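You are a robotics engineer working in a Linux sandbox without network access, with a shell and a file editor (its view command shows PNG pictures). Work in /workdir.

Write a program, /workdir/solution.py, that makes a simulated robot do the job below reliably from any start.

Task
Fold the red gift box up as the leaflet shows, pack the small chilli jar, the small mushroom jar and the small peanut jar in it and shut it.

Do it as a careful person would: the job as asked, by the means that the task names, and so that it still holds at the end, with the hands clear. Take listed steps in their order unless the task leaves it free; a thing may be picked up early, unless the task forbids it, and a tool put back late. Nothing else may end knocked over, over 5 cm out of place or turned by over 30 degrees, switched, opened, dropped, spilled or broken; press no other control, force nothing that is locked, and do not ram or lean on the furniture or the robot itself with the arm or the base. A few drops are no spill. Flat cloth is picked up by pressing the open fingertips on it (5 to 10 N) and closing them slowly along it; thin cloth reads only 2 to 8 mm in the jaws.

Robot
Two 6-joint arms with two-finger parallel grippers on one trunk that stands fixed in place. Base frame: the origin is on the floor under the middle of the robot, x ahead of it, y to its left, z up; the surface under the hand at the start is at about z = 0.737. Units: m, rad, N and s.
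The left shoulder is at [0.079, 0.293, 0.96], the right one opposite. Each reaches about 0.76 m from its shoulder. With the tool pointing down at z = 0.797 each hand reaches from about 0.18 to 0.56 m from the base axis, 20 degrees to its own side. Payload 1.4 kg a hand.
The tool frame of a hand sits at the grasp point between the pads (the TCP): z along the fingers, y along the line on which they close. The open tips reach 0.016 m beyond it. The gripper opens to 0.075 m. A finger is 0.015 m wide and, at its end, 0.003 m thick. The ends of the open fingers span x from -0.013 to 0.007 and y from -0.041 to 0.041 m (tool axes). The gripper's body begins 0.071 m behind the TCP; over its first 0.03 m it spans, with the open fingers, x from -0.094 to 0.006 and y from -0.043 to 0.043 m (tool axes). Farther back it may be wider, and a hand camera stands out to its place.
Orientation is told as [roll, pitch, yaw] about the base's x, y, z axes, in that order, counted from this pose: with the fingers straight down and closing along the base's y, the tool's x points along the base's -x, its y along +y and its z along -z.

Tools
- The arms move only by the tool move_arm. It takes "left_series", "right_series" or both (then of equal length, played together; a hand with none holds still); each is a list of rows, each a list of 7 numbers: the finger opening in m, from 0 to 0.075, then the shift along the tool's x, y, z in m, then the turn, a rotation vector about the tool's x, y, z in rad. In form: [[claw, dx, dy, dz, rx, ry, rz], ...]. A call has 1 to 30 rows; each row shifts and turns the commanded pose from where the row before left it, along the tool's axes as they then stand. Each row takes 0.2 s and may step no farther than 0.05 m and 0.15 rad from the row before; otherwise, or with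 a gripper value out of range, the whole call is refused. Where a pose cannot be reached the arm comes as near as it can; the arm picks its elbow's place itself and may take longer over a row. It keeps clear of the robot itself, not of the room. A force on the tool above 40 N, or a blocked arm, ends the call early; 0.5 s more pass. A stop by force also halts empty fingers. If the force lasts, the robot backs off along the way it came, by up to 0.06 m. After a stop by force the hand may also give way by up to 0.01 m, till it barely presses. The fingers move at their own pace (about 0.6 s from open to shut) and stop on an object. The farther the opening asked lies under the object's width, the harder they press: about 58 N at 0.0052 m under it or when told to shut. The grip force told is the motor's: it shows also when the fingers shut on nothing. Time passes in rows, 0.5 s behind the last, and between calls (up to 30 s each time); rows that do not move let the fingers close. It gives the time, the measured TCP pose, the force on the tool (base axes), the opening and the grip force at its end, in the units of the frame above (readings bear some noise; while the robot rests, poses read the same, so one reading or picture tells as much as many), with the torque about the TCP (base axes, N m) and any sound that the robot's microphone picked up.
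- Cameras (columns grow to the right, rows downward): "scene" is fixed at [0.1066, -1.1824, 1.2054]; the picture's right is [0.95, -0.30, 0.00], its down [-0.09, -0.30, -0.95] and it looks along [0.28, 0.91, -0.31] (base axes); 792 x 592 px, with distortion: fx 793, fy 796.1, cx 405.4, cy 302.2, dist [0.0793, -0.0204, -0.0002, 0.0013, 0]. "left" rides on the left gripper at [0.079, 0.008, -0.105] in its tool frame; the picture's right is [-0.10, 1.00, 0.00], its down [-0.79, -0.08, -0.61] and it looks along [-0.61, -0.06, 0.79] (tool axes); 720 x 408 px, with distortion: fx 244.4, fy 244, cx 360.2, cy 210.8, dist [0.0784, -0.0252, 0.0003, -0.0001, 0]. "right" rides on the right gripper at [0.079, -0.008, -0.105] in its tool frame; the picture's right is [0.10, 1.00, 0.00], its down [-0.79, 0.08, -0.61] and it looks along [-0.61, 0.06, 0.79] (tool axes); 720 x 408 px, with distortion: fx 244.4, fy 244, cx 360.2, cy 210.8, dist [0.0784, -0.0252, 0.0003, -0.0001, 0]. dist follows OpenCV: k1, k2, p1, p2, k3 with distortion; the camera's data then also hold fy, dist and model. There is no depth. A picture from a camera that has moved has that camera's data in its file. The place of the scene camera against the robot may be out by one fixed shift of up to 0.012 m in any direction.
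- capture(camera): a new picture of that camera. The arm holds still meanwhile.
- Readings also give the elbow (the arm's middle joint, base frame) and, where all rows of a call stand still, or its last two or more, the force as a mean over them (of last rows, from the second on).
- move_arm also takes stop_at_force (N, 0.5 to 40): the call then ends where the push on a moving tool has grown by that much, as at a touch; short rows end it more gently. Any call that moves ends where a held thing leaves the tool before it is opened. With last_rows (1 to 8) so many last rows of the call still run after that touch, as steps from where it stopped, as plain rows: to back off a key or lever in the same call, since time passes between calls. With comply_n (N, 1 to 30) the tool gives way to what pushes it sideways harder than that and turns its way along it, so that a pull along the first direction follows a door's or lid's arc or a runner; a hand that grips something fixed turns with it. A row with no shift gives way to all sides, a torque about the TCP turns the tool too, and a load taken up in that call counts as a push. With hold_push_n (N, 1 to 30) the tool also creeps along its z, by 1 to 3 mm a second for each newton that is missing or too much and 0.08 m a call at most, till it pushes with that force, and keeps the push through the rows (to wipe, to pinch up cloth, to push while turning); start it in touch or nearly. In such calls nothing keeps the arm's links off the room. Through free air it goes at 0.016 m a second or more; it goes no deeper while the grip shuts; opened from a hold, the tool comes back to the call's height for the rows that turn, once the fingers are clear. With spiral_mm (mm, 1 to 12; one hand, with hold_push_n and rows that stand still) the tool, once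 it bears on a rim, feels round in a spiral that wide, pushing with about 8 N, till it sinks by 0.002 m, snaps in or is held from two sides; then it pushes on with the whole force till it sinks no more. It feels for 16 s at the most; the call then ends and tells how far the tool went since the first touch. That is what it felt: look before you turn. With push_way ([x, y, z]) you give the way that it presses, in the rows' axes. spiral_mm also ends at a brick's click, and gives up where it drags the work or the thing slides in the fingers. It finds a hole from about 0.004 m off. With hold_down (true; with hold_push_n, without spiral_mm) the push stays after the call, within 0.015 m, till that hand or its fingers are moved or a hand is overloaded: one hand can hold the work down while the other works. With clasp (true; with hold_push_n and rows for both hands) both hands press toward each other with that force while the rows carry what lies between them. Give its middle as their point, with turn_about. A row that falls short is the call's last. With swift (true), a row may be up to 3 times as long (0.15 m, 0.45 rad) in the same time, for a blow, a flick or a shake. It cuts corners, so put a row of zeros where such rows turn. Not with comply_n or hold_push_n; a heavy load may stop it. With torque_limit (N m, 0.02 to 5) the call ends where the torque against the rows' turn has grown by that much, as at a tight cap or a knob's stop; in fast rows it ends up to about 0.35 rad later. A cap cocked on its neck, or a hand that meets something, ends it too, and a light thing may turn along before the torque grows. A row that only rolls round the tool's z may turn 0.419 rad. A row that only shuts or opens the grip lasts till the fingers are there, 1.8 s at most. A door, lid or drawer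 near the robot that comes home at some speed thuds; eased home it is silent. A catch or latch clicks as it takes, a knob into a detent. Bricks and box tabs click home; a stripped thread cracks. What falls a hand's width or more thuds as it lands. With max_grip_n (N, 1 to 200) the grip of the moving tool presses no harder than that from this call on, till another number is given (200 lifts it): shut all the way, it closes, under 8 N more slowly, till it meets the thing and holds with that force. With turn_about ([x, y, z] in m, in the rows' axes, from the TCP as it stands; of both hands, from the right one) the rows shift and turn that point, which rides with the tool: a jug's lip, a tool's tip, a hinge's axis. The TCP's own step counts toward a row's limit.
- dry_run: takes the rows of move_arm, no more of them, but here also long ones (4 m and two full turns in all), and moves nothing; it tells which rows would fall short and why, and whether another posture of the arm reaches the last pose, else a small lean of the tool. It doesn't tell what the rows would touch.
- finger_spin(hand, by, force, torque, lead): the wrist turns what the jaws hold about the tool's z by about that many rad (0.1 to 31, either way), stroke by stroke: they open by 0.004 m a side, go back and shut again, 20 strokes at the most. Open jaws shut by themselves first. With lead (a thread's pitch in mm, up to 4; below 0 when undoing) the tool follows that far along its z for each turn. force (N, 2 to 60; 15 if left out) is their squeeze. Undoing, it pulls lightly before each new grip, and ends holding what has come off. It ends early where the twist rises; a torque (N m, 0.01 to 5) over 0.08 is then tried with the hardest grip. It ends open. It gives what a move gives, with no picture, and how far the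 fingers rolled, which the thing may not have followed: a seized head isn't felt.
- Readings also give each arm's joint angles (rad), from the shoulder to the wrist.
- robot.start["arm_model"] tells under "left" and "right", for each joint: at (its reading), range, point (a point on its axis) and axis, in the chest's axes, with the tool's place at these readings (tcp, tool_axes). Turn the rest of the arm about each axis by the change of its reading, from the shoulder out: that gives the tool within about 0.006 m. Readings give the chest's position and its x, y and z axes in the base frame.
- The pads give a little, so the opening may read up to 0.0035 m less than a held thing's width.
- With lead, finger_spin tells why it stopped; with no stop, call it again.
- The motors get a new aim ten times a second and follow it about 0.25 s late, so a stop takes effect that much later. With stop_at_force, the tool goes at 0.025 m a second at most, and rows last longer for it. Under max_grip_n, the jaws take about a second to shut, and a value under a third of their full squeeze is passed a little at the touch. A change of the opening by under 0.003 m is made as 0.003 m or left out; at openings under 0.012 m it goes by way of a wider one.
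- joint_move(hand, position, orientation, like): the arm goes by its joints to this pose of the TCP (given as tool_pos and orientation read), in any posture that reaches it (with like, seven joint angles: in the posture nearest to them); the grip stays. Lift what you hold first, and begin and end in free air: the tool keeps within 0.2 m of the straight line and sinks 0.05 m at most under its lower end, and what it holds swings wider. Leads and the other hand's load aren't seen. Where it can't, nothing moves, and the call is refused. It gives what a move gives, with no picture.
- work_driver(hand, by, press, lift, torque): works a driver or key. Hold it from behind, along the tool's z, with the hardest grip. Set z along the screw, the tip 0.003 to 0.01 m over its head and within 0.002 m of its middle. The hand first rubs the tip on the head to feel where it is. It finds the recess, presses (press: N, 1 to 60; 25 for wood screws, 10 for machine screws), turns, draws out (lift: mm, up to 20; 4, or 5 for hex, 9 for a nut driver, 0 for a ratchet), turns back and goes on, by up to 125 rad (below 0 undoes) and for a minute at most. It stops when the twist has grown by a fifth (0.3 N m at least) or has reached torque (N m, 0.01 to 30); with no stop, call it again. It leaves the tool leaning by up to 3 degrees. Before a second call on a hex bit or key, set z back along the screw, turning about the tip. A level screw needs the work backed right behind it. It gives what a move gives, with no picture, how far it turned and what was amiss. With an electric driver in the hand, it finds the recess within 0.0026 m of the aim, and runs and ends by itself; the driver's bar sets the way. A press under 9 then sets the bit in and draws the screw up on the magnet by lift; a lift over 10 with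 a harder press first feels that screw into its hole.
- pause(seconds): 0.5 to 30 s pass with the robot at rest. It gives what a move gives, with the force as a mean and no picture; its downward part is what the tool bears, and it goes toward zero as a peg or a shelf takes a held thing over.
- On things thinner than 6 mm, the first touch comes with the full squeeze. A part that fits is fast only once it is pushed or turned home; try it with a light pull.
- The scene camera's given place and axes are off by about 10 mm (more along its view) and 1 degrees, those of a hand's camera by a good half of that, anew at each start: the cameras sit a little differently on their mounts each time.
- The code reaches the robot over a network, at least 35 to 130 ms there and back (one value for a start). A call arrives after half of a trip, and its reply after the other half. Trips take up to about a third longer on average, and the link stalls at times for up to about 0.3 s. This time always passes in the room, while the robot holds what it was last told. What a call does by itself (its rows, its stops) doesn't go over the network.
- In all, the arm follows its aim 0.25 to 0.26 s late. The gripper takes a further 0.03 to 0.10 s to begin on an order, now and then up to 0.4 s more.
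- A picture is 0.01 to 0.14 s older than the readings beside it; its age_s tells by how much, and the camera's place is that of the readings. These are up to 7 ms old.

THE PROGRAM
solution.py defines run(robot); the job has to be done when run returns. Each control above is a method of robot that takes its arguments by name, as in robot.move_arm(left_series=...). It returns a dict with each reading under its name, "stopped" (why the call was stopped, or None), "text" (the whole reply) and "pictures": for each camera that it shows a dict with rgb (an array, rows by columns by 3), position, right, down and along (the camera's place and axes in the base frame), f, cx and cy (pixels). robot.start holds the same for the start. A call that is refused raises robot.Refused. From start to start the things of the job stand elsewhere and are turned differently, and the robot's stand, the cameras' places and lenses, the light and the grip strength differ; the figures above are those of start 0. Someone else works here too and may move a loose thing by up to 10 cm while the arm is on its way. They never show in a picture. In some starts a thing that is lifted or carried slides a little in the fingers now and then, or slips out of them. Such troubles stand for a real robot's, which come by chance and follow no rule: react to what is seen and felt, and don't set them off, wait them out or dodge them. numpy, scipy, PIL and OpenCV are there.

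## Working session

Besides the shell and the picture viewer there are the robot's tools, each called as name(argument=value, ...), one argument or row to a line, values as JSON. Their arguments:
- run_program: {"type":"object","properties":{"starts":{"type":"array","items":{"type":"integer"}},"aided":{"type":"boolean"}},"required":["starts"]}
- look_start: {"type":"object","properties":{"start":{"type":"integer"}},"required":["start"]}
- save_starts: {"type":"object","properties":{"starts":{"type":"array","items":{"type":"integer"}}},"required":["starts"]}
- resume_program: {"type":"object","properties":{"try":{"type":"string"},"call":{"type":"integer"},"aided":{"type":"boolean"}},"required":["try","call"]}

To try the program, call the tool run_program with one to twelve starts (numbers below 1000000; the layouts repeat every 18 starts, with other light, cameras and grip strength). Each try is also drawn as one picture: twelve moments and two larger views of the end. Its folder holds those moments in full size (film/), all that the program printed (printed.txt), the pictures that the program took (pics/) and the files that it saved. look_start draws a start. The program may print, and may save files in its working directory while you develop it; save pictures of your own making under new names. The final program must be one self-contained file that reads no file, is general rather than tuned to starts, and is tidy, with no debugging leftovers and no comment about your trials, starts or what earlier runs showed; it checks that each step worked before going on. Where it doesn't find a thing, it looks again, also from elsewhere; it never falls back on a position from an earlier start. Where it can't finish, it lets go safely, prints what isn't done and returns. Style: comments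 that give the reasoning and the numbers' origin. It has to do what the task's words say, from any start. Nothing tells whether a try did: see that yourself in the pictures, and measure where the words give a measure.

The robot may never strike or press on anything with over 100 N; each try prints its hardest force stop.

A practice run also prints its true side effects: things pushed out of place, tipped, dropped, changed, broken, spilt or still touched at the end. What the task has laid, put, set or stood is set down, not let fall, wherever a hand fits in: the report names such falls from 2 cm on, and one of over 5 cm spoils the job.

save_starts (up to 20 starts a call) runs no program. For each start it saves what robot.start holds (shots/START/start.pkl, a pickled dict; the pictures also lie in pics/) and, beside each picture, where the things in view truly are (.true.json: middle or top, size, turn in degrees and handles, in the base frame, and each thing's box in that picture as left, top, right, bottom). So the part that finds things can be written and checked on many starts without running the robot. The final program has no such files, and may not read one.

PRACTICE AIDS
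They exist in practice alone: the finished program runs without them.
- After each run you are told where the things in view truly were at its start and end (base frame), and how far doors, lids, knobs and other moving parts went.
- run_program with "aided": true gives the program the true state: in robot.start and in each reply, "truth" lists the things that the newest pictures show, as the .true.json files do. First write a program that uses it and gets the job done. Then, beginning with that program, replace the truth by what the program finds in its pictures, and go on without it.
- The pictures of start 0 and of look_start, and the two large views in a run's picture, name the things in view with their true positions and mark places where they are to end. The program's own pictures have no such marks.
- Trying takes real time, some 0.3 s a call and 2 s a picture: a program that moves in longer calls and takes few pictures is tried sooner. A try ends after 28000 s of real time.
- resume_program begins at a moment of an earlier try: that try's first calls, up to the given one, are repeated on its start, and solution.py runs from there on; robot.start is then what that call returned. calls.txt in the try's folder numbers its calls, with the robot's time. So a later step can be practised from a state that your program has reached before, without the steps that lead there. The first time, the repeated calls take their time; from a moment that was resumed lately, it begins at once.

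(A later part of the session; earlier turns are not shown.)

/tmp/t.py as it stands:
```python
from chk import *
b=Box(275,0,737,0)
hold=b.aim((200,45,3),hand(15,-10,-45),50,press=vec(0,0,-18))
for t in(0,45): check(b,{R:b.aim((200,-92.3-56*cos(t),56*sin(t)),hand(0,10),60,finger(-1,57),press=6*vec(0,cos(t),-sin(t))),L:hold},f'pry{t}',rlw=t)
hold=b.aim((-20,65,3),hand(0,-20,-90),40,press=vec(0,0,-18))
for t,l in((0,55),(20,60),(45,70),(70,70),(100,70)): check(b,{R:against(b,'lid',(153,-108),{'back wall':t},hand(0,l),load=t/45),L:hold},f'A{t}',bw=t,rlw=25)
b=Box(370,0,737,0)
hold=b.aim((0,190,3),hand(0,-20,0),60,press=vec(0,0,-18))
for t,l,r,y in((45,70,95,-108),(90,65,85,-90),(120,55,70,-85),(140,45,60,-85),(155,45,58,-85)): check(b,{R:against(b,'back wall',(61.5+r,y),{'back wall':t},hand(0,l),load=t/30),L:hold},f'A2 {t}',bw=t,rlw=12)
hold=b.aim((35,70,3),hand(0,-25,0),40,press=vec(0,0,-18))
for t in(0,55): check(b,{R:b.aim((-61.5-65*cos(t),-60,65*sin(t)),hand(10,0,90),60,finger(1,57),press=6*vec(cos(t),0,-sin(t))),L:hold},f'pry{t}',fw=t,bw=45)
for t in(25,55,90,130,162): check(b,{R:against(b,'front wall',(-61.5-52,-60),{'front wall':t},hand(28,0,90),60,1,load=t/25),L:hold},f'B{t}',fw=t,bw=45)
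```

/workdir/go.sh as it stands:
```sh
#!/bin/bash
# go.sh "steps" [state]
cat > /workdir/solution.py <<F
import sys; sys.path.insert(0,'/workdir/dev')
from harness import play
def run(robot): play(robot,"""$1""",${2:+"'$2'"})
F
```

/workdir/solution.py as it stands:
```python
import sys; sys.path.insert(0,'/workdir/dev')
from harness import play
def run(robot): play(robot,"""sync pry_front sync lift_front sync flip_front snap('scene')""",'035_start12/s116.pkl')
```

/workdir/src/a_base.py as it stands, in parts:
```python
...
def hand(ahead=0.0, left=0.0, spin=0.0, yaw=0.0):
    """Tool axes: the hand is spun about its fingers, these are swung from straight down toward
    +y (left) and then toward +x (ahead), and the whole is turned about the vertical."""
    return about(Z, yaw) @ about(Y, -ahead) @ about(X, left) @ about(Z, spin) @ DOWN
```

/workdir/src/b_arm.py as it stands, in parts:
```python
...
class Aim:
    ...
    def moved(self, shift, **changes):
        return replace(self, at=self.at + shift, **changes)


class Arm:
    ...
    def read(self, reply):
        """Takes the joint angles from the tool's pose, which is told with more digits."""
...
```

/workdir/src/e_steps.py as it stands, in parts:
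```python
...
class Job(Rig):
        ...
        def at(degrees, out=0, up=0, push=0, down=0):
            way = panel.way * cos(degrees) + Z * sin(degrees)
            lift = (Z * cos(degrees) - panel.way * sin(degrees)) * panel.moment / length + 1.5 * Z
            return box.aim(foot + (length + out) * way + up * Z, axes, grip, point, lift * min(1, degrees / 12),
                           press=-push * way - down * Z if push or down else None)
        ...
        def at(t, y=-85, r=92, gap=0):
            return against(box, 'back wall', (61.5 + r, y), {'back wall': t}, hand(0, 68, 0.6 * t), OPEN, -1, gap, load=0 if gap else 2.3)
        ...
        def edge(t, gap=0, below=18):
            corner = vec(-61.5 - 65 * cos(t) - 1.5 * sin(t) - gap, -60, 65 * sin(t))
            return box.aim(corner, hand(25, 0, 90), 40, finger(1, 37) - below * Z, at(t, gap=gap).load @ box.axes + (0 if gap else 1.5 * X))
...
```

```bash
cd /workdir && cat src/c_box.py src/e_steps.py
```

```text
from b_arm import *
# ------------------------------------------------------------------------------------------
# The box. Its frame: the origin on the table under the middle of the floor, x toward the lid,
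# y to the left. All sizes are measured on rectified hand-camera pictures of the flat blank.
# ------------------------------------------------------------------------------------------

CARD = 3.0  # thickness; the creases lie halfway up


@dataclass
class Panel:
    parent: str
    way: np.ndarray  # from its crease outward, in the flat blank
    crease: float  # how far along `way` the crease lies
    corners: np.ndarray  # of its outline in the flat blank, from the crease round to the crease

    @property
    def moment(self):
        """A crease yields at about 1 N mm for each mm of its length."""
        return np.linalg.norm(self.corners[0] - self.corners[-1])


def make_panels():
    def both(half):
        return half + [(x, -y) for x, y in reversed(half)]

    panels = {
        'front wall': (None, -X, 61.5, both([(-61.5, 99.8), (-126.4, 99.8), (-126.4, 11),
                                             (-118, 7), (-115.5, 2)])),
        'back wall': (None, X, 61.5, both([(61.5, 99.8), (126.5, 99.8)])),
        'lid': ('back wall', X, 126.5, both([(126.5, 92.3), (246.4, 92.3)])),
        'flap': ('lid', X, 246.4, both([(246.4, 87.4), (286, 87.4), (294, 84.8), (302, 77),
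                                        (304.7, 68)])),
    }
    for name, side in (('left', 1), ('right', -1)):
        ear = [(63.5, 99.8), (64, 154), (68, 157.8), (108.9, 157.8), (122.4, 132.5), (124.4, 99.8)]
        for part, parent, crease, corners in (
                ('front ear', 'front wall', 99.8, [(-x, y) for x, y in ear]),
                ('back ear', 'back wall', 99.8, ear),
                ('outer wall', None, 103.3, [(-62.5, 103.3), (-62.5, 168.2), (62.5, 168.2),
                                             (62.5, 103.3)]),
                ('wall top', name + ' outer wall', 168.2, [(-58.9, 168.2), (-58.7, 175.1),
                                                           (58.7, 175.1), (58.9, 168.2)]),
                ('inner wall', name + ' wall top', 175.1, [(-58.7, 175.1), (-56, 238.7),
                                                           (56, 238.7), (58.7, 175.1)]),
                ('lid wing', 'lid', 92.3, [(129, 92.3), (132.8, 107), (141.2, 119.3),
                                           (156.8, 133.7), (179.8, 148), (220.3, 148),
                                           (239.7, 92.3)])):
            panels[f'{name} {part}'] = parent, side * Y, crease, [(x, side * y) for x, y in corners]
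    return {name: Panel(*panel[:3], np.array(panel[3], float)) for name, panel in panels.items()}


PANELS = make_panels()
FLOOR = np.array([(-61.5, -103.3), (-61.5, 103.3), (61.5, 103.3), (61.5, -103.3)])


class Box:
    """Where the box stands and how far each crease is folded."""

    def __init__(self, x, y, z, yaw):
        self.origin, self.yaw = vec(x, y, z), yaw
        self.angles = dict.fromkeys(PANELS, 0.0)

    @property
    def axes(self):
        return about(Z, self.yaw)

    def world(self, points):
        return self.origin + np.asarray(points, float) @ self.axes.T

    def own(self, points):
        return (points - self.origin) @ self.axes

    def folded(self, name, angles=None):
        """The turn and shift that take a panel from the flat blank to where it is in the box."""
        if name is None:
            return np.eye(3), np.zeros(3)
        angles = self.angles if angles is None else angles
        panel = PANELS[name]
        axes, shift = self.folded(panel.parent, angles)
        pivot = panel.way * panel.crease + Z * CARD / 2
        own = axes @ about(np.cross(panel.way, Z), angles[name])
        return own, axes @ pivot + shift - own @ pivot

    def aim(self, at, axes, grip=0.0, point=TIP, load=(0, 0, 0), press=None, mirror=False):
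        """An aim given in the box's frame; mirrored, it is the same for the other side."""
        flip = MIRROR if mirror else np.eye(3)
        frame = self.axes @ flip
        return Aim(self.origin + frame @ at, frame @ axes @ flip, grip, flip @ point, frame @ load,
                   None if press is None else frame @ press)


def inside(corners, points, margin=0.0):
    """Which of the 2D points lie in the convex hull of the corners, grown by the margin."""
    hull = cv2.convexHull(corners.astype(np.float32))[:, 0]
    along = unit(np.roll(hull, -1, 0) - hull)
    outward = np.c_[along[:, 1], -along[:, 0]]
    return (points @ outward.T - (hull * outward).sum(1)).max(-1) < margin


def edge_points(corners, spacing=5.0):
    """Points along an open outline, clear of its corners, and the outward normals there."""
    points, normals = [], []
    for a, b in zip(corners[:-1], corners[1:]):
        length = np.linalg.norm(b - a)
        if length < 12:
            continue
        along = (b - a) / length
        normal = vec(along[1], -along[0])
        normal *= np.sign(normal @ (a - corners.mean(0)))
        for distance in np.linspace(3, length - 3, int(length / spacing)):
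            points.append(a + along * distance)
            normals.append(normal)
    return np.reshape(points, (-1, 2)), np.reshape(normals, (-1, 2))


def blank_outline():
    """Points on the upper edge of the flat blank, where it borders on the table."""
    points, normals = map(np.vstack, zip(*[edge_points(p.corners) for p in PANELS.values()]))
    free = ~np.any([inside(p.corners, points + 5 * normals, 1.0) for p in PANELS.values()], 0)
    on_tab = (np.abs(points[:, 1]) > 238) & (np.abs(np.abs(points[:, 0]) - 32) < 14)
    free &= ~on_tab
    return (np.c_[points[free], np.full(free.sum(), CARD)],
            np.c_[normals[free], np.zeros(free.sum())])


OUTLINE, OUTLINE_NORMALS = blank_outline()


def finger(side, grip):
    """The middle of one open finger's end; `side` is the sign of the tool's y."""
    return TIP + side * (grip / 2 + 1.5) * Y


def against(box, name, spot, angles, axes, grip=0.0, side=0, gap=0.0, load=0.0):
    """The aim at which a fingertip touches a panel's outer face when the creases stand at
    `angles`. `spot` is the place on the flat blank, `side` the finger, or 0 for both shut."""
    own, shift = box.folded(name, {**box.angles, **angles})
    normal = own[:, 2]
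    reach = np.abs(normal @ axes) @ (6, 1.5 if side else 3, 0)  # half the fingertip's size
    return box.aim(own @ vec(*spot, 0) + shift - (reach + gap) * normal, axes, grip,
                   finger(side, grip), load * normal)
from d_see import *


class Job(Rig):
    def __init__(self, robot):
        super().__init__(robot)
        self.box = None
        self.rounds = []

    def note(self, *a, **k):
        pass

    def look(self, arm):
        return View(self.robot.capture(camera=arm.name)['pictures'][arm.name], arm)

    def survey(self):
        sights = []
        frame = Box(340, 0, TABLE_GUESS, 0)
        for at, axes in (((0, -130, 170), hand(5, 0, 0)), ((0, -150, 130), hand(0, 45, 0)),
                         ((-10, -165, 130), hand(15, 0, 80))) if not self.rounds else (((-50, -170, 50), hand(0, 20, 85)), ((0, -110, 60), hand(25, 0, 0)), ((130, -150, 40), hand(0, 5, 0)), ((80, -130, 70), hand(0, 60, 0))):
            self.fly({arm: frame.aim(at, axes, OPEN, mirror=arm.side > 0) for arm in self.arms})
            for arm in self.arms:
                view = self.look(arm)
                sight = sight_blank(view, search_blank(view, TABLE_GUESS))
                if sight:
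                    sights.append((view, sight))
        self.rounds.append(sights)
        self.box, worst = calibrate(self.arms, self.rounds)
        print('survey', len(sights), worst)
        self.rest()

    def rest(self, *arms):
        frame = Box(320, 0, TABLE_GUESS, 0)
        self.fly({arm: frame.aim((0, -250, 170), hand(0, 10, 30), OPEN, mirror=arm.side > 0)
                  for arm in arms or self.arms})

    def bear_on(self, aims, force, height=50):
        self.fly({arm: aim.moved(-height * aim.axes[:, 2]) for arm, aim in aims.items()})
        self.move({arm: aim.moved(3 * Z) for arm, aim in aims.items()})
        self.move({arm: [replace(aim, press=-3 * Z), replace(aim, press=-force * Z)] for arm, aim in aims.items()})

    def let_up(self, *arms, height=50):
        for arm in arms:
            arm.trim = np.zeros(6)
        here = {arm: replace(arm.aim, at=arm.where(), press=None, load=np.zeros(3)) for arm in arms}
        self.move({arm: [aim, aim.moved(8 * Z), aim.moved(8 * Z - height * aim.axes[:, 2])] for arm, aim in here.items()})

    def slide(self, spots, x):
        box = self.box
        self.bear_on({arm: box.aim(*spot) for arm, spot in spots.items()}, 8)
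        goal = Box(x, 0, box.origin[2], 0)
        count = int(max(np.linalg.norm(goal.origin - box.origin) / 20, abs(box.yaw) / 8)) + 1
        ways = [Box(*(box.origin + s * (goal.origin - box.origin)), box.yaw * (1 - s)) for s in np.arange(1, count + 1) / count]
        for b in ways:
            self.follow({arm: [b.aim(*spot, press=-8 * Z)] for arm, spot in spots.items()}, step=15)
            box.origin, box.yaw = b.origin, b.yaw
        self.settle(*spots, within=3)
        self.note('slid')
        box.origin, box.yaw = goal.origin, 0
        self.let_up(*spots)

    def centre(self):
        self.slide({arm: ((20, arm.side * 135, 3), hand(5)) for arm in self.arms}, 275)

    def pry(self, arm, name, spot, axes, side, angle, force, grip=60):
        box, panel = self.box, PANELS[name]
        length = vec(*spot, 0) @ panel.way - panel.crease
        foot = vec(*spot, 0) - length * panel.way
        point = finger(side, grip)

        def at(degrees, out=0, up=0, push=0, down=0):
            way = panel.way * cos(degrees) + Z * sin(degrees)
            lift = (Z * cos(degrees) - panel.way * sin(degrees)) * panel.moment / length + 1.5 * Z
            return box.aim(foot + (length + out) * way + up * Z, axes, grip, point, lift * min(1, degrees / 12),
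                           press=-push * way - down * Z if push or down else None)
        self.fly({arm: at(0, 6, 35)})
        self.move({arm: at(0, 5, 5)})
        self.settle(arm)
        self.move({arm: at(0, 4, 0, down=3)})
        self.note('down')
        arm.trim = np.zeros(6)
        self.move({arm: at(0, -2, push=force, down=3)}, wait=1)
        self.note('push')
        foot += box.own(arm.where()) - vec(*spot, 0)
        for part in (np.arange(0, 8, 1.0), np.arange(8, 20, 2.0), np.linspace(20, angle, 6)):
            self.move({arm: [at(a, push=force) for a in part]}, step=3.5)
            self.note('pry %d' % part[-1])
        self.move({arm: [at(angle / 2, push=force / 2), replace(at(angle / 2, 12), load=np.zeros(3))]})

    def pry_wing(self):
        self.bear_on({self.left: self.box.aim((190, 65, 3), hand(12, -5, -20), 50)}, 22)
        self.pry(self.right, 'right lid wing', (200, -148), hand(0, 8), -1, 40, 6)
        self.let_up(self.left)

    def raise_back(self):
        box, arm = self.box, self.right
        self.bear_on({self.left: box.aim((-28, 80, 3), hand(0, -35, -90), 50)}, 25)

        def low(x, y, z=4.5):
            return box.aim((x, y, z), hand(0, 66), OPEN, finger(-1, OPEN))
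        self.fly({arm: low(175, -165, 60)})
        self.move({arm: low(175, -158, 5)})
        self.settle(arm)
        self.follow({arm: [low(175, -143), low(172, -128), low(168, -113), low(163, -100, 6)]})
        self.note('under')

        def at(t, y=-85, r=92, gap=0):
            return against(box, 'back wall', (61.5 + r, y), {'back wall': t}, hand(0, 68, 0.6 * t), OPEN, -1, gap, load=0 if gap else 2.3)
        for t in (10, 25, 42, 60, 75, 88):
            self.follow({arm: [at(t)]})
        self.note('back %d' % t)
        arm.trim = np.zeros(6)
        self.move({arm: [at(65, gap=3), at(38, gap=10), at(38, -170, gap=15)]})
        self.let_up(self.left, height=10)
        self.rest(arm)

    def shift(self, x):
        self.rest()
        self.slide({arm: ((-20, arm.side * 195, 3), hand(0)) for arm in self.arms}, x)

    def flip_back(self):
        box, arm = self.box, self.right
        self.bear_on({self.left: box.aim((0, 210, 3), hand(0, -35, -90), OPEN)}, 28, 30)

        def at(t, lean, r, y=-75, gap=0):
            load = 0 if gap else np.clip((t - 40) / 50, 0, 1) * 200 / r
            return against(box, 'lid', (61.5 + r, y), {'back wall': t, 'lid': load * (r - 65) / 13}, hand(np.clip(52 - t / 2, 0, 30), lean), gap=gap, load=load)
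        t0 = box.angles['back wall']
        self.fly({arm: at(t0, 72, 130, -180, 25)})
        self.move({arm: at(t0, 72, 130, gap=25)})
        for t, lean, r in ((t0 + 5, 74, 130), (62, 74, 124), (85, 70, 118), (105, 65, 114), (122, 60, 110), (137, 55, 105)):
            self.follow({arm: [at(t, lean, r)]})
            self.note('back %d' % t)
        self.settle(arm, within=2)
        self.note('set')
        arm.trim = np.zeros(6)
        self.move({arm: [at(110, 60, 105, gap=1), at(80, 70, 105, gap=1), at(62, 72, 105, gap=12), at(62, 72, 105, -180, 12)]}, 20)
        self.let_up(self.left, height=30)
        self.rest()

    def pry_front(self):
        self.bear_on({self.left: self.box.aim((-15, 55, 3), hand(0, -40, -90), 65)}, 30, 30)
        self.pry(self.right, 'right front ear', (-82, -157.8), hand(0, 9, -2.5), -1, 60, 5)

    def lift_front(self):
        box, arm = self.box, self.right

        def at(t, e, out=32, grip=0):
            own, shift = box.folded('right front ear', {'front wall': t, 'right front ear': e})
            return box.aim(own @ vec(-98, -99.8 - out, 1.5) + shift, own @ hand(0, 90), grip, load=min(t / 14, 1) * 4 * vec(sin(t), 0, cos(t)))
        self.move({arm: [arm.aim.moved(25 * Z, press=None), at(0, 36, 85, 30)]})
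        self.follow({arm: [at(0, 33, 62, 30), at(0, 33, 34, 30)]})
        self.note('around')
        self.move({arm: at(0, 33)}, wait=3)
        self.note('shut')
        for t, e in ((10, 45), (30, 50), (52, 50)):
            self.follow({arm: [at(t, e)]})
            self.note('lift %d' % t)
        arm.trim = np.zeros(6)
        self.move({arm: replace(at(22, 35), load=np.zeros(3))})
        self.move({arm: replace(arm.aim, grip=30)}, wait=2)
        self.move({arm: replace(at(22, 35, 85, 30), load=np.zeros(3))})
        self.let_up(self.left, height=10)

    def flip_front(self):
        box, arm = self.box, self.right
        hold = box.aim((25, 85, 3), hand(0, -42, -90), 50)
        self.bear_on({self.left: hold}, 30, 15)
        t0 = box.angles['front wall']
        assert t0 > 12

        def at(t, r=52, gap=0):
            return against(box, 'front wall', (-61.5 - r, -60), {'front wall': t}, hand(25, np.interp(t, (40, 100), (0, 15)), 90), 40, 1, gap, load=0 if gap else np.clip((t - t0) / 30, 0, 1) * 200 / 60)

        def edge(t, gap=0, below=18):
            corner = vec(-61.5 - 65 * cos(t) - 1.5 * sin(t) - gap, -60, 65 * sin(t))
            return box.aim(corner, hand(25, 0, 90), 40, finger(1, 37) - below * Z, at(t, gap=gap).load @ box.axes + (0 if gap else 1.5 * X))
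        self.fly({arm: edge(t0, 10).moved(35 * Z + 15 * X)})
        self.move({arm: [edge(t0, 10).moved(25 * Z), edge(t0, 10, 65 * sin(t0) - 3)]})
        self.settle(arm)
        self.note('in')
        for aim in [edge(t0, 0, 65 * sin(t0) - 3), edge(32), edge(46), edge(62)] + [at(t) for t in (80, 100, 120, 137)]:
            self.follow({arm: [aim]})
            self.note('front')
        self.settle(arm)
        self.note('set')
        arm.trim = np.zeros(6)
        self.move({arm: [at(110, gap=1), at(80, gap=1), at(70, gap=14), at(70, 100, 14)]}, 12)
        self.let_up(self.left, height=10)
```

```bash
cd /workdir && cat src/d_see.py dev/harness.py dev/chk.py dev/t.py dev/x.py dev/v.py
```

```text
from c_box import *
# ------------------------------------------------------------------------------------------
# Seeing the flat blank, and finding the arms' errors by it
# ------------------------------------------------------------------------------------------


class View:
    """A picture with the place that it was taken from."""

    def __init__(self, picture, arm=None):
        self.rgb, self.arm = picture['rgb'], arm
        self.focal, self.middle = vec(picture['f'], picture['fy']), vec(picture['cx'], picture['cy'])
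        self.distortion = picture['dist']
        self.q = arm.q if arm else None
        self.camera = self.camera_with(arm.errors) if arm else camera_of(picture)

    def mount_with(self, errors):
        return self.arm.mount[0] + errors[12:15], turn(errors[15:18]) @ self.arm.mount[1]

    def camera_with(self, errors):
        place, axes = self.arm.pose(self.q, errors)[:2]
        centre, view = self.mount_with(errors)
        return place + axes @ centre, axes @ view

    def project(self, points, camera=None):
        """The points' pixels, and which of them lie in the picture."""
        centre, axes = camera or self.camera
        own = (points - centre) @ axes
        x, y = (own[..., i] / np.maximum(own[..., 2], 1.0) for i in (0, 1))
        k1, k2, p1, p2, k3 = self.distortion
        square = np.minimum(x * x + y * y, 2.8)  # farther out the lens model folds back
        gain = 1 + square * (k1 + square * (k2 + square * k3))
        pixels = np.stack([x * gain + 2 * p1 * x * y + p2 * (square + 2 * x * x),
                           y * gain + 2 * p2 * x * y + p1 * (square + 2 * y * y)], -1)
        pixels = pixels * self.focal + self.middle
        within = np.all((pixels > 4) & (pixels < np.array(self.rgb.shape[1::-1]) - 5), -1)
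        return pixels, within & (own[..., 2] > 20) & (square < 2.8)


def sample(image, pixels):
    return map_coordinates(image, [pixels[..., 1], pixels[..., 0]], order=1, mode='nearest')


def redness(rgb):
    """Above 0.4 on the card under any light, below 0.2 on the table and the fingers."""
    rgb = cv2.GaussianBlur(rgb.astype(np.float32), (0, 0), 0.8)
    return (rgb[..., 0] - rgb[..., 1]) / (rgb[..., 0] + 15)


def search_blank(view, table):
    """The rough place of the flat blank: its shape is slid and turned over the picture as seen
    from above. Dark pixels are the robot's, and count neither for nor against."""
    cell, reach = 8.0, 42
    xs, ys = np.arange(-250, 950, cell), np.arange(-700, 700, cell)
    ground = np.stack(np.broadcast_arrays(xs[None], ys[:, None], table + CARD), -1)
    pixels, within = view.project(ground)
    red = sample(redness(view.rgb), pixels) > 0.35
    bright = sample(view.rgb[..., 1], pixels) > 90
    votes = (within * (1.0 * red - (bright & ~red))).astype(np.float32)
    best = (-np.inf,)
    for yaw in range(-60, 61, 4):
        shape = np.zeros((2 * reach + 1,) * 2, np.float32)
        for corners in [FLOOR] + [panel.corners for panel in PANELS.values()]:
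            cells = corners @ about(Z, yaw)[:2, :2].T / cell + reach
            cv2.fillPoly(shape, [np.round(cells).astype(np.int32)], 1.0)
        shape = 2 * shape - cv2.dilate(shape, np.ones((5, 5)))
        _, score, _, (i, j) = cv2.minMaxLoc(cv2.matchTemplate(votes, shape, cv2.TM_CCORR))
        best = max(best, (score, xs[i + reach], ys[j + reach], yaw))
    return Box(best[1], best[2], table, best[3])


def sight_blank(view, box):
    """Fits the blank's outline to the picture's edges, beginning where `box` lies.

    Returns the camera's place and axes in the box's frame with the weights that say how well
    they are known, or None if the outline does not fit."""
    centre, axes = box.own(view.camera[0]), box.axes.T @ view.camera[1]
    rgb = cv2.GaussianBlur(view.rgb.astype(np.float32), (0, 0), 0.8)
    red, green = rgb[..., 0] - rgb[..., 1], rgb[..., 1]
    along = np.cross(OUTLINE_NORMALS, Z)
    for reach in (24, 16, 10, 6, 4, 3, 3):  # pixels to either side of the outline
        pixels, found = view.project(OUTLINE, (centre, axes))
        normals = unit(view.project(OUTLINE + along, (centre, axes))[0] - pixels)[:, ::-1] * (1, -1)
        offsets = np.arange(-reach - 5, reach + 5.1, 0.5)
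        lines = pixels[:, None] + normals[:, None] * offsets[:, None]
        reds, greens = sample(red, lines), sample(green, lines)
        # An edge of the blank is a drop in red with the bright table beyond it.
        drop = ((reds[:, 8:-12] - reds[:, 12:-8]) * (greens[:, 20:] > 80)
                * (reds[:, 20:] < 0.45 * reds[:, :-20]))
        peak, index = drop[:, 1:-1].argmax(1) + 1, np.arange(len(drop))
        a, b, c = (drop[index, peak + k] for k in (-1, 0, 1))
        found &= b > 25
        fine = np.clip(0.25 * (a - c) / np.minimum(a - 2 * b + c, -1e-6), -0.5, 0.5)
        edges = pixels + normals * (offsets[peak + 10] + fine)[:, None]

        def misses(change):
            camera = centre + change[:3], turn(change[3:]) @ axes
            return ((edges - view.project(OUTLINE, camera)[0]) * normals).sum(1) * found

        for width in (reach, reach / 5, reach / 5, reach / 5):
            miss = misses(np.zeros(6))
            jacobian = np.stack([(miss - misses(d)) / 1e-4 for d in np.eye(6) * 1e-4], 1)
            weighted = jacobian.T / (1 + (miss / width) ** 2)
            known = weighted @ jacobian + np.diag([20.0 ** -2] * 3 + [0.1 ** -2] * 3)
            change = np.linalg.solve(known, weighted @ miss)
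            centre, axes = centre + change[:3], turn(change[3:]) @ axes
    good = found & (np.abs(miss) < 1.0)
    if good.sum() < 70 or good.sum() < 0.8 * found.sum():
        return None
    # The joints' play adds 0.5 mm and 1.5 mrad to what the picture leaves open.
    spread = np.linalg.inv(known) + np.diag([0.5] * 3 + [0.0015] * 3) ** 2
    return centre, axes, np.linalg.cholesky(np.linalg.inv(spread)).T


def fingertip_pixels(views):
    """The ends of the open fingers: they stay dark in the red channel while all else changes."""
    (left, top), zoom = np.round(views[0].middle - (110, 60)).astype(int), 4
    patch = np.percentile([view.rgb[top:top + 90, left:left + 220, 0] for view in views], 75, 0)
    patch = cv2.resize(patch.astype(np.float32), None, fx=zoom, fy=zoom,
                       interpolation=cv2.INTER_CUBIC)
    tips = []
    for first in (0, 110 * zoom):
        half = patch[:, first:first + 110 * zoom]
        dark = half < np.percentile(half, [3, 60]).mean()
        _, labels, stats, _ = cv2.connectedComponentsWithStats(dark.astype(np.uint8))
        rows, columns = np.nonzero(labels == 1 + stats[1:, cv2.CC_STAT_AREA].argmax())
        end = rows < rows.min() + 10
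        tips.append((vec(columns[end].mean() + first, rows[end].mean()) + 0.5) / zoom - 0.5)
    return np.array(tips) + (left, top)


# The points of the open fingers that fingertip_pixels marks, in the tool frame.
FINGERTIPS = np.array([(5.7, -39.1, 13.6), (5.7, 39.1, 13.6)])


def calibrate(arms, rounds):
    """Finds the arms' errors, the table's height and the blank's place in each round of
    sightings. A round is a list of (view, sighting), taken while the blank lay still.

    Returns the blank of the last round and that round's worst misfit, in standard deviations."""
    tips = {}
    for arm in arms:
        views = [view for sights in rounds for view, _ in sights if view.arm is arm]
        tips[arm] = views[0], fingertip_pixels(views)
    count = len(ERROR_SIZES)
    guess = [arm.errors / ERROR_SIZES for arm in arms] + [[TABLE_GUESS]]
    for (view, (centre, axes, _)), *_ in rounds:
        frame = view.camera[1] @ axes.T
        guess.append([*(view.camera[0] - frame @ centre)[:2],
                      np.degrees(np.arctan2(frame[1, 0], frame[0, 0]))])

    def unpack(values):
        errors = dict(zip(arms, values[:2 * count].reshape(2, count) * ERROR_SIZES))
        places = values[2 * count + 1:].reshape(-1, 3)
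        return errors, [Box(x, y, values[2 * count], yaw) for x, y, yaw in places]

    def misfits(values):
        errors, boxes = unpack(values)
        parts = [values[:2 * count]]
        for arm, (view, pixels) in tips.items():
            off = view.project(FINGERTIPS, view.mount_with(errors[arm]))[0] - pixels
            parts.append(off.ravel() / 0.3)
        for box, sights in zip(boxes, rounds):
            for view, (centre, axes, weights) in sights:
                place, frame = view.camera_with(errors[view.arm])
                parts.append(weights @ np.r_[centre - box.own(place),
                                             turn_vector(axes @ frame.T @ box.axes)])
        return np.concatenate(parts)

    fit = least_squares(misfits, np.concatenate(guess), max_nfev=5)
    errors, boxes = unpack(fit.x)
    for arm in arms:
        arm.errors = errors[arm]
    return boxes[-1], np.abs(fit.fun[-6 * len(rounds[-1]):]).max()
SNAP={}
import re,sys,pickle,time,traceback,os; sys.path[:0]=['/workdir/src','/workdir/dev']
from e_steps import *
import common,x
np.set_printoptions(suppress=True,precision=1,linewidth=200)
def ab(n): return ''.join(w[0] for w in n.split())
class Spy:
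    """wraps the robot: counts calls, keeps truth, saves pictures"""
    def __init__(s,r): s.r=r; s.start=r.start; s.n=0; s.T={}; s.new={}; s.upd(r.start); s.job=None; s.tag=''
    def upd(s,r):
        s.new={t['name']:t for t in r.get('truth',[])} or s.new; s.T.update(s.new)
    def __getattr__(s,k):
        f=getattr(s.r,k)
        if k=='Refused': return f
        def g(**kw):
            r=f(**kw); s.n+=1; s.upd(r)
            if 'time_s' in r: s.t=r['time_s']
            for l in r['text'].split('\n'):
                if 'sound' in l or 'heard' in l: print('    ##',l[:100])
            if k=='capture':
                c=kw['camera']; j=s.job; a=getattr(j,c,None)
                pickle.dump(dict(pic=r['pictures'][c],truth=r.get('truth'),T=s.T,cam=c,arm=a,box=j.box),open(f'c{s.n:03d}_{c}_{s.tag}.pkl','wb'))
            return r
        return g
class Dev(Job):
    aided=True
    def snap(s,*cs):
        for c in cs: s.robot.capture(camera=c)
    def snapat(s,**k): SNAP.update(k)
    def truebox(s):
        T=s.robot.new; T={k:v for k,v in T.items() if k=='red gift box' or k[13:] in('back wall','front wall','left outer wall','right outer wall')}
        if 'red gift box' not in T: return None
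        x,y,th,z=common.boxpose(T)
        if len(T)<3: th=np.radians(T['red gift box']['yaw']+90)
        return Box(x*1e3,y*1e3,z*1e3,np.degrees(th))
    def survey(s):
        super().survey()
        if s.robot.T: t=s.truebox(); s.gauge=(s.box.origin-t.origin,s.box.yaw-t.yaw); print('gauge',*s.gauge)
    def sync(s):
        t=s.truebox()
        if t and hasattr(s,'gauge'): s.box.origin[:2]=(t.origin+s.gauge[0])[:2]; s.box.yaw=t.yaw+s.gauge[1]
        for n in PANELS:
            if 'red gift box '+n in s.robot.T: s.box.angles[n]=s.robot.T['red gift box '+n]['now']
    def note(s,tag,full=False):
        if not s.robot.T or not s.box: return
        f=lambda v,d=0:','.join(f'{x:.{d}f}' for x in v); o=[f'{s.robot.n} {tag}']; last=s.__dict__.setdefault('_l',{})
        for a in s.arms:
            if full or last.get(a.name) is not a.aim: o.append(f'{a.name[0].upper()}e({f((a.where()-a.aim.at)@s.box.axes)})F({f(a.force()@s.box.axes)})')
            last[a.name]=a.aim
        for n in PANELS:
            v=s.robot.T.get('red gift box '+n,{}).get('now',0)
            if abs(v-last.get(n,0))>1.5 or (full and abs(v)>1.5): o.append(f'{ab(n)}={v:.0f}'); last[n]=v
        t=s.truebox()
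        if t and hasattr(s,'gauge'):
            d=np.r_[s.box.own(t.origin+s.gauge[0]),t.yaw+s.gauge[1]-s.box.yaw,s.robot.T['red gift box']['tilt']]
            if np.abs(d-last.get('box',0)).max()>1.5: o.append(f'box({f(d)})'); last['box']=d
        print(*o)
        for k,cs in SNAP.items():
            if re.match(k,tag): s.snap(*cs.split())
def play(robot,steps,state=None):
    spy=Spy(robot)
    if state: j=Dev.__new__(Dev); j.__dict__=pickle.load(open('/workdir/runs/'+state,'rb')); spy.n,T=j.saved; spy.T={**T,**spy.T}; j.robot=spy
    else: j=Dev(spy)
    spy.job=j; t=time.time()
    try:
        for st in steps.split():
            spy.tag=st.split('(')[0]; eval(('x.'+st+'(j)' if st[0]=='x' else 'j.'+st+('' if '(' in st else '()')),{'j':j,'L':j.left,'R':j.right,**globals()})
            if st=='sync' or st.startswith('snap'): continue
            j.saved=spy.n,spy.T; pickle.dump({k:v for k,v in j.__dict__.items() if k!='robot'},open(f's{spy.n}.pkl','wb')); j.note(f'== {st} t={time.time()-t:.0f}',True)
    except Exception: print(traceback.format_exc()[-700:]); j.note('fail',True); j.snap('scene')
import sys; sys.path[:0]=['/workdir/src','/workdir/dev']
from d_see import *
import common
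from geo import hand_pts
from scipy.spatial import cKDTree
np.set_printoptions(suppress=True,precision=1,linewidth=200)
_st=common.start(12); L,R=Arm(_st,'left'),Arm(_st,'right')
def ab(n): return ''.join(w[0] for w in n.split())
def cloud(arm,q,g):
    p,A,P,ln=arm.pose(q); H=hand_pts(g/1000); pts=[p+H@A.T]; rad=[np.zeros(len(H))]; tag=[np.where(H[:,2]>5,'tip',np.where(H[:,2]>-61,'fin',np.where(H[:,2]>-85,'rail',np.where(H[:,0]>-12,'cam','cyl'))))]
    for a,b,r,t in((p+A@[-45,0,-166],P[4]-25*ln[4],37,'j5'),(p+A@[-45,0,-166],P[3],36,'wrist'),(P[3],P[2],40,'fore')):
        pts.append(np.linspace(a,b,8)); rad.append(np.full(8,r)); tag.append([t]*8)
    return np.vstack(pts),np.concatenate(rad),np.concatenate(tag)
_G={}
for n,p in PANELS.items():
    lo,hi=p.corners.min(0),p.corners.max(0); g=np.stack(np.meshgrid(np.arange(lo[0],hi[0]+1,3),np.arange(lo[1],hi[1]+1,3)),-1).reshape(-1,2); g=g[inside(p.corners,g,.5)]; _G[n]=np.c_[g,np.full(len(g),1.5)]
def sdf(T,g):
    """signed distance (approx) of tool-frame points to the hand, and part names"""
    x,y,z=T[:,0],np.abs(T[:,1]),T[:,2]
    def bx(*d): d=np.stack(d,1); return np.linalg.norm(np.maximum(d,0),axis=1)+np.minimum(d.max(1),0)
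    zs=[-63,-49,-37,-22,-2,16]; x0=np.interp(z,zs,[-92,-90,-60,-40,-20,-5]); t=np.interp(z,zs,[25,23,19,14,8,3])
    D=np.stack([bx(x-7,(x0-x)*.7,g/2-y,(y-g/2-t)*.95,z-16,-63-z),bx(x-6,-94-x,y-43,z+63,-82-z),bx(np.hypot(x+45,y)-30,z+82,-175-z),bx(x-101,-15-x,y-np.where(x>72,19,10),np.abs(z+119)-np.where(x>72,15,5))],1)
    return D.min(1),np.array(['fin','rail','cyl','cam'])[D.argmin(1)]
def check(box,aims,tag='',near=8,**ang):
    for k,v in ang.items():
        for n in PANELS:
            if ab(n)==k or (n.split()[0] in('left','right') and ab(n)[1:]==k and k not in('fw','bw')): box.angles[n]=v
    out=[tag]; C={}; K={}
    for arm,aim in aims.items():
        q,e=arm.solve(aim); arm.goal=q; arm.aim=aim; qc=q+arm.stretch(aim.load+(0 if aim.press is None else aim.press))
        m=np.degrees(np.minimum(np.minimum(q,qc)-arm.limits[0],arm.limits[1]-np.maximum(q,qc)))
        s=f'{arm.name[0].upper()}:'+(f'MISS{e:.0f} ' if e>1 else '')+f'J{m.argmin()+1}={m.min():.0f}'
        P,r,t=C[arm]=cloud(arm,q,aim.grip); p,A=arm.pose(q)[:2]
        d=np.stack([P[:,0]-150,np.maximum(P[:,2]-895,830-P[:,2])],1); d=np.linalg.norm(np.maximum(d,0),axis=1)+np.minimum(d.max(1),0)-r
        P2=(K.setdefault(arm,cloud(arm,qc,aim.grip)))[0]; d2=np.stack([P2[:,0]-150,np.maximum(P2[:,2]-895,830-P2[:,2])],1); d=np.minimum(d,np.linalg.norm(np.maximum(d2,0),axis=1)+np.minimum(d2.max(1),0)-r)
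        if d.min()<35: s+=f' plat/{t[d.argmin()]}={d.min():.0f}'
        d=np.where(t=='tip',99,P[:,2]-r-box.origin[2])
        if d.min()<5: s+=f' table/{t[d.argmin()]}={d.min():.0f}'
        for n in PANELS:
            Q,sh=box.folded(n); W=box.world(_G[n]@Q.T+sh); d,k=sdf((W-p)@A,aim.grip); i=d.argmin(); d,k=d[i],k[i]
            if k=='fin': k+='@%.0f'%(16-((W[i]-p)@A)[2])
            big=r>0; dd=cKDTree(W).query(P[big])[0]-r[big]
            if dd.min()<d: d,k=dd.min(),t[big][dd.argmin()]
            if d<near: s+=f' {ab(n)}/{k}={d:.0f}'
        out.append(s)
    for nm,C in (('arms',C),('cmd',K)) if len(C)==2 else ():
        (P,r,t),(Q,s,u)=C.values(); d=np.linalg.norm(P[:,None]-Q,axis=2)-r[:,None]-s; i,j=np.unravel_index(d.argmin(),d.shape)
        if d.min()<45: out.append(f'{nm} {t[i]}/{u[j]}={d.min():.0f}')
    print(' | '.join(out))
from chk import *
b=Box(410,0,740,0)
H=b.aim((-15,55,3),hand(0,-40,-90),65,press=-30*Z)
for ph in (15,22):
  def at(t, e, out=32, grip=3):
    own, shift = b.folded('right front ear', {'front wall': t, 'right front ear': e})
    return b.aim(own @ vec(-95, -99.8 - out, 1.5) + shift, own @ hand(0, 90,0,-ph), grip, load=min(t / 14, 1) * 4 * vec(sin(t), 0, cos(t)))
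  check(b,{L:H,R:at(0,36,85,30)},'pre',bw=65,rfe=25,fw=0)
  check(b,{L:H,R:at(0,33,34,30)},'in',bw=65,rfe=25)
  for t,e in ((10,45),(30,55),(47,58)): check(b,{L:H,R:at(t,e)},f'{t}',fw=t,rfe=e,near=20)
from e_steps import *
import re,pickle
def x1(j):
    j.bear_on({j.left: j.box.aim((18, 55, 3), hand(0, -42, -90), 60)}, 33, 30)
def x2(j):
  for axes,force,tag in ((hand(10,0,90),6,'a10 s90 6'),(hand(16,0,90),6,'a16 s90 6'),(hand(10,0,90),8,'a10 s90 8'),(hand(6,0,90),6,'a6 s90 6'),(hand(10,0,85),6,'a10 s85 6'),(hand(10,0,95),6,'a10 s95 6'),(hand(10,8,90),6,'a10 l8 6'),(hand(10,-8,90),6,'a10 l-8 6')):
    j.sync()
    box=j.box; arm=j.right; name='front wall'; spot=(-126.4,-60); grip=52
    panel=PANELS[name]; length=64.9; foot=vec(*spot,0)-length*panel.way; point=finger(1,grip)
    def at(degrees, out=0, up=0, push=0, down=0):
        way = panel.way * cos(degrees) + Z * sin(degrees)
        return box.aim(foot + (length + out) * way + up * Z, axes, grip, point, 4*Z*min(1,degrees/12),press=-push * way - down * Z if push or down else None)
    j.fly({arm: at(0, 8, 25)}); j.move({arm: at(0, 5, 5)}); j.settle(arm,tries=2); j.move({arm: at(0, 4, 0, down=3)})
    arm.trim = np.zeros(6)
    j.move({arm: at(0, -2, push=force, down=3)}, wait=1); o=[tag,box.own(arm.where())]
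    foot += box.own(arm.where()) - vec(*spot, 0)
    for a in (0,4,8,11,14):
        j.move({arm: at(a, push=force)},1.5); o.append(j.robot.T['red gift box front wall']['now'])
        if box.own(arm.where())[0]>-115: o.append('slip'); break
    print(*o)
    j.move({arm: [at(0,0,15), at(0,12,15)]})
# v.py RUN|l glob cols scale [x0 y0 x1 y1]
import sys,glob; sys.path.insert(0,'/workdir/dev')
from harness import *
a=sys.argv
d=sorted(glob.glob('/workdir/runs/*'))[-1] if a[1]=='l' else glob.glob(f'/workdir/runs/{a[1]}*')[0]
ims=[]
for f in sorted(sum([glob.glob(d+'/c'+g+'.pkl') for g in a[2].split(',')],[])):
    im=pickle.load(open(f,'rb'))['pic']['rgb'][...,::-1].copy(); s=float(a[4])
    if len(a)>8: x0,y0,x1,y1=map(int,a[5:9]); im=im[y0:y1,x0:x1]
    im=cv2.resize(im,None,fx=s,fy=s,interpolation=cv2.INTER_CUBIC if s>1 else cv2.INTER_AREA)
    cv2.putText(im,f.split('/')[-1][1:6],(3,14),0,0.5,(255,0,0),1); ims.append(im)
common.sheet(ims,'/workdir/out/a.png',cols=int(a[3]))
```

View /workdir/start0/pics/000_scene.png

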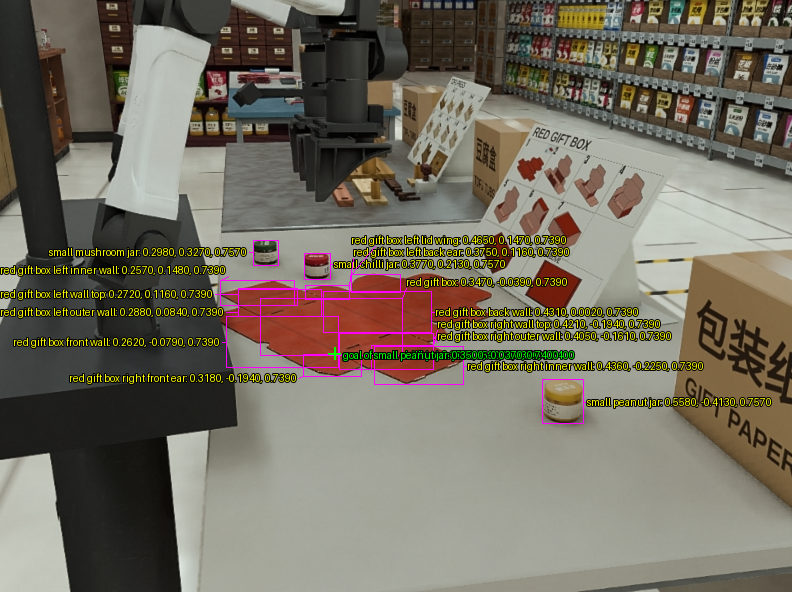

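```bash
cd /workdir && python3 - <<'E'
s=open('src/e_steps.py').read()
s=s.replace("own @ vec(-98, -99.8 - out, 1.5) + shift, own @ hand(0, 90), grip","own @ vec(-95, -99.8 - out, 1.5) + shift, own @ hand(0, 90, 0, -15), grip")
s=s.replace("((10, 45), (30, 50), (52, 50))","((10, 45), (30, 55), (49, 58))")
open('src/e_steps.py','w').write(s)
E
./go.sh "sync pry_front sync lift_front sync flip_front snap('scene')" 035_start12/s116.pkl
```

```text
(no output)
```

resume_program(
  try="035_start12",
  call=116,
  aided=true,
)

```text
start 12: the program ran to its end; ended at 223 s after 49 calls; force stops 0; side effects: none; picture: runs/038_start12/film.png
truly, at the start (base frame, m): red gift box middle [0.41, 0.004, 0.737], turned -94.0 degrees; small chilli jar middle [0.498, 0.3, 0.755], turned -107.0 degrees; red gift box inside top [0.413, 0.003, 0.738], turned -94.0 degrees; small mushroom jar middle [0.661, 0.23, 0.755], turned -100.0 degrees; small peanut jar middle [0.446, -0.357, 0.755], turned 10.0 degrees; red gift box right front ear middle [0.309, -0.118, 0.737], turned to -0.0 degrees (shut 90.0, open 0.0); red gift box left front ear middle [0.325, 0.137, 0.737], turned to -0.0 degrees (shut 90.0, open 0.0); red gift box front wall middle [0.316, 0.01, 0.737], turned to 0.0 degrees (shut 90.0, open 0.0); red gift box right outer wall middle [0.401, -0.132, 0.737], turned to 0.0 degrees (shut 90.0, open 0.0); red gift box left outer wall middle [0.418, 0.139, 0.737], turned to 0.0 degrees (shut 90.0, open 0.0); red gift box left wall top middle [0.421, 0.175, 0.737], turned to 0.0 degrees (shut 90.0, open 0.0); red gift box right wall top middle [0.399, -0.168, 0.737], turned to 0.0 degrees (shut 90.0, open 0.0); red gift box left inner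 wall middle [0.423, 0.21, 0.737], turned to 0.0 degrees (shut 90.0, open 0.0); red gift box right inner wall middle [0.396, -0.203, 0.737], turned to 0.0 degrees (shut 90.0, open 0.0); red gift box right back ear middle [0.494, -0.129, 0.737], turned to 0.0 degrees (shut 90.0, open 0.0); red gift box left back ear middle [0.51, 0.125, 0.737], turned to 0.0 degrees (shut 90.0, open 0.0)
truly, at the end (base frame, m): red gift box middle [0.417, 0.0, 0.737], turned -89.0 degrees; small chilli jar middle [0.498, 0.3, 0.755], turned -107.0 degrees; red gift box inside top [0.421, 0.0, 0.738], turned -89.0 degrees; small mushroom jar middle [0.661, 0.23, 0.755], turned -100.0 degrees; small peanut jar middle [0.446, -0.357, 0.755], turned 10.0 degrees; red gift box left outer wall middle [0.416, 0.136, 0.737], turned to 0.0 degrees (shut 90.0, open 0.0); red gift box left back ear middle [0.491, 0.128, 0.765], turned to -1.2 degrees (shut 90.0, open 0.0); red gift box left wall top middle [0.415, 0.172, 0.737], turned to -0.1 degrees (shut 90.0, open 0.0); red gift box right front ear middle [0.329, -0.115, 0.765], turned to 60.1 degrees (shut 90.0, open 0.0); red gift box left inner wall middle [0.415, 0.207, 0.737], turned to 0.1 degrees (shut 90.0, open 0.0); red gift box back wall middle [0.492, 0.0, 0.767], turned to 65.0 degrees (shut 90.0, open 0.0); red gift box left front ear middle [0.324, 0.126, 0.742], turned to 1.1 degrees (shut 90.0, open 0.0); red gift box front wall middle [0.324, -0.001, 0.742], turned to 8.2 degrees (shut 90.0, open 0.0); red gift box left lid wing middle [0.53, 0.117, 0.851], turned to 0.0 degrees (shut 90.0, open 0.0); red gift box right outer wall middle [0.418, -0.136, 0.737], turned to 0.0 degrees (shut 90.0, open 0.0); red gift box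 lid middle [0.531, 0.001, 0.85], turned to 0.4 degrees (shut 90.0, open 0.0)
truly, parts that move: red gift box right front ear turns from 90 (shut) to 0 (open) degrees: -0 at the start, -0 to 62.3 on the way, 60.1 at the end; red gift box left front ear turns from 90 (shut) to 0 (open) degrees: -0 at the start, -0 to 1.1 on the way, 1.1 at the end; red gift box front wall turns from 90 (shut) to 0 (open) degrees: 0 at the start, 0 to 48.4 on the way, 8.2 at the end; red gift box right outer wall turns from 90 (shut) to 0 (open) degrees: 0 at the start, 0 to 0 on the way, 0 at the end; red gift box left outer wall turns from 90 (shut) to 0 (open) degrees: 0 at the start, 0 to 0 on the way, 0 at the end; red gift box left wall top turns from 90 (shut) to 0 (open) degrees: 0 at the start, -0.1 to 0 on the way, -0.1 at the end; red gift box right wall top turns from 90 (shut) to 0 (open) degrees: 0 at the start, -0.1 to 0 on the way, -0.1 at the end; red gift box left inner wall turns from 90 (shut) to 0 (open) degrees: 0 at the start, 0 to 0.1 on the way, 0.1 at the end
125 down Le(0,2,0)F(-0,-0,-31) Re(-0,-1,0)F(-0,0,-2) bw=65 l=0 box(0,-0,0,0,0)
126 push Re(-1,-4,-0)F(0,6,-2)
127 pry 7 Re(1,-1,-2)F(-0,5,3) rfe=4
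128 pry 18 Re(0,-1,-1)F(-0,5,1) rfe=16
129 pry 60 Re(0,-2,-1)F(-0,4,-2) rfe=59
130 == pry_front t=33 Le(0,2,0)F(-0,-1,-31) Re(-0,0,-1)F(-0,-0,0) bw=65 rfe=27 rlw=13
133 around Re(-1,2,0)F(-0,0,-0)
134 shut Re(-2,-0,0)F(1,2,-1) rfe=33
135 lift 10 Re(-2,-1,0)F(1,3,-1) fw=10 rfe=44
136 lift 30 Re(-2,-1,1)F(2,1,2) fw=30 rfe=56
137 lift 49 Re(-1,-2,2)F(3,1,2) fw=48 rfe=59
141 == lift_front t=67 Le(-1,0,-2)F(-0,0,0) Re(-2,1,-2)F(0,-1,1) fw=22 bw=65 rfe=30 rlw=13
150 in Le(-1,-0,1)F(0,-0,-30) Re(1,1,1)F(-1,-0,-0) fw=-0 rfe=60
151 front Re(1,-1,1)F(1,0,-1)
152 front Re(6,2,-1)F(-0,0,2) fw=8
153 front Re(11,3,5)F(-1,0,2)
154 front Re(8,4,3)F(-0,0,0)
155 front Re(-4,3,-3)F(-1,-0,1)
156 front Re(-5,-1,-4)F(-1,-0,1)
157 front Re(-7,-3,-4)F(-1,-0,1)
158 front Re(-9,-3,-6)F(-0,-0,1)
162 set
164 == flip_front t=118 Le(-3,-0,-2)F(0,0,1) Re(0,-1,-3)F(-1,-0,3) fw=8 bw=65 rfe=60 rlw=13
```

View /workdir/runs/038_start12/film.png

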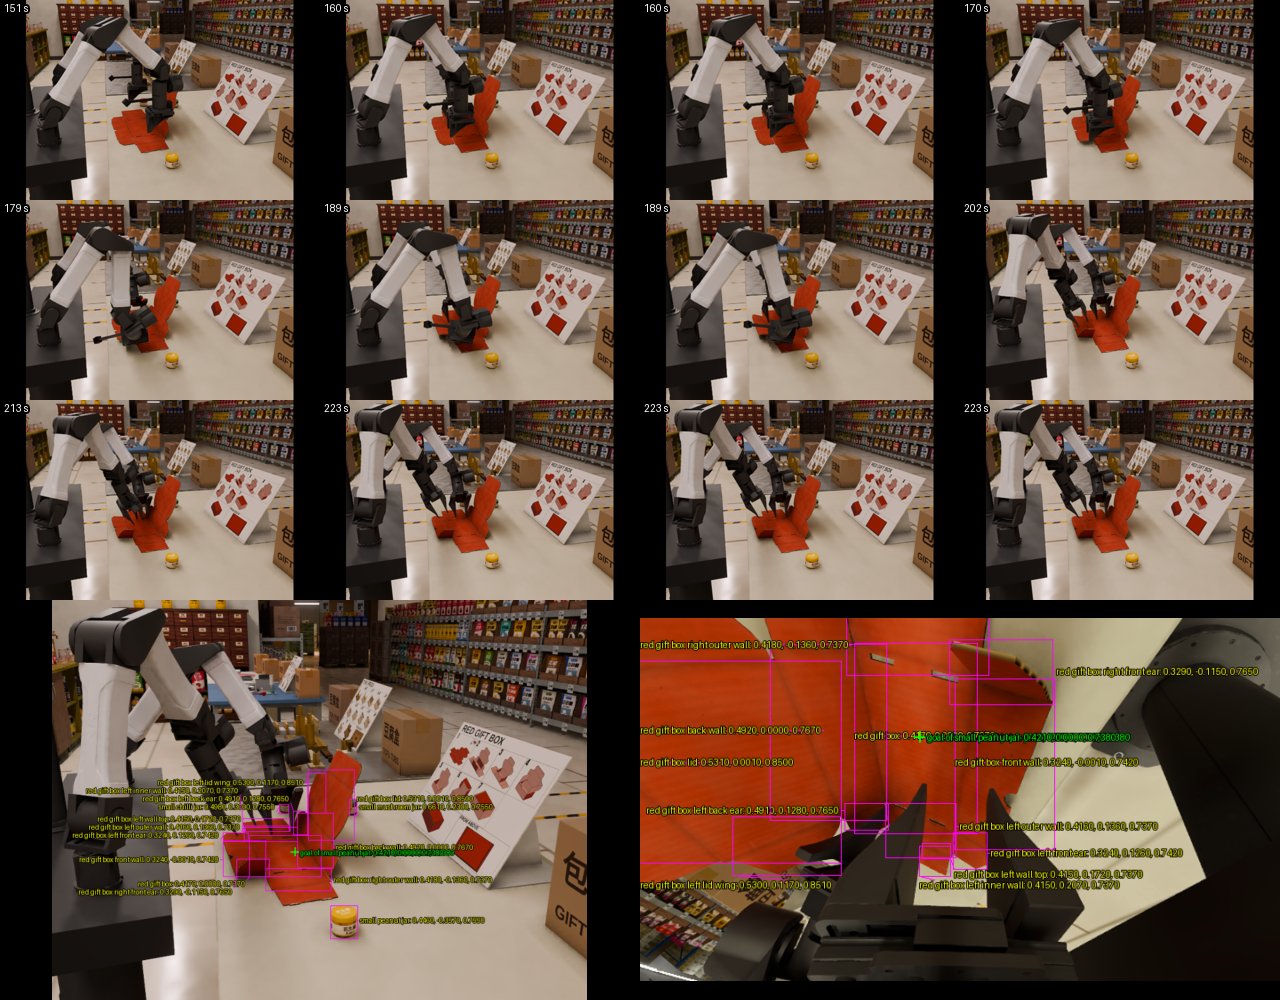

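```bash
cd /workdir && python3 - <<'E'
s=open('src/e_steps.py').read()
s=s.replace('''    def bear_on(self''','''    def hop(self, aims, height=110):
        """Takes the hands up, over the box's walls and down to their aims."""
        def raised(aim):
            return aim.moved(max(self.box.origin[2] + height - aim.at[2], 0) * Z)
        self.fly({arm: raised(arm.aim) for arm in aims}, True)
        self.fly({arm: raised(aim) for arm, aim in aims.items()})
        self.fly(aims, True)

    def bear_on(self''',1)
s=s.replace("self.fly({arm: edge(t0, 10).moved(35 * Z + 15 * X)})","self.hop({arm: edge(t0, 10).moved(35 * Z + 15 * X)})")
open('src/e_steps.py','w').write(s)
E
./go.sh "sync flip_front snap('scene')" 038_start12/s141.pkl; tail -5 runs/038_start12/calls.txt; head -3 runs/038_start12/calls.txt
```

```text
161 216.6 s move_arm
162 217.4 s move_arm
163 220.7 s move_arm
164 222.9 s move_arm
165 223.0 s capture
1 1.4 s move_arm
2 1.5 s capture
3 1.7 s capture
```

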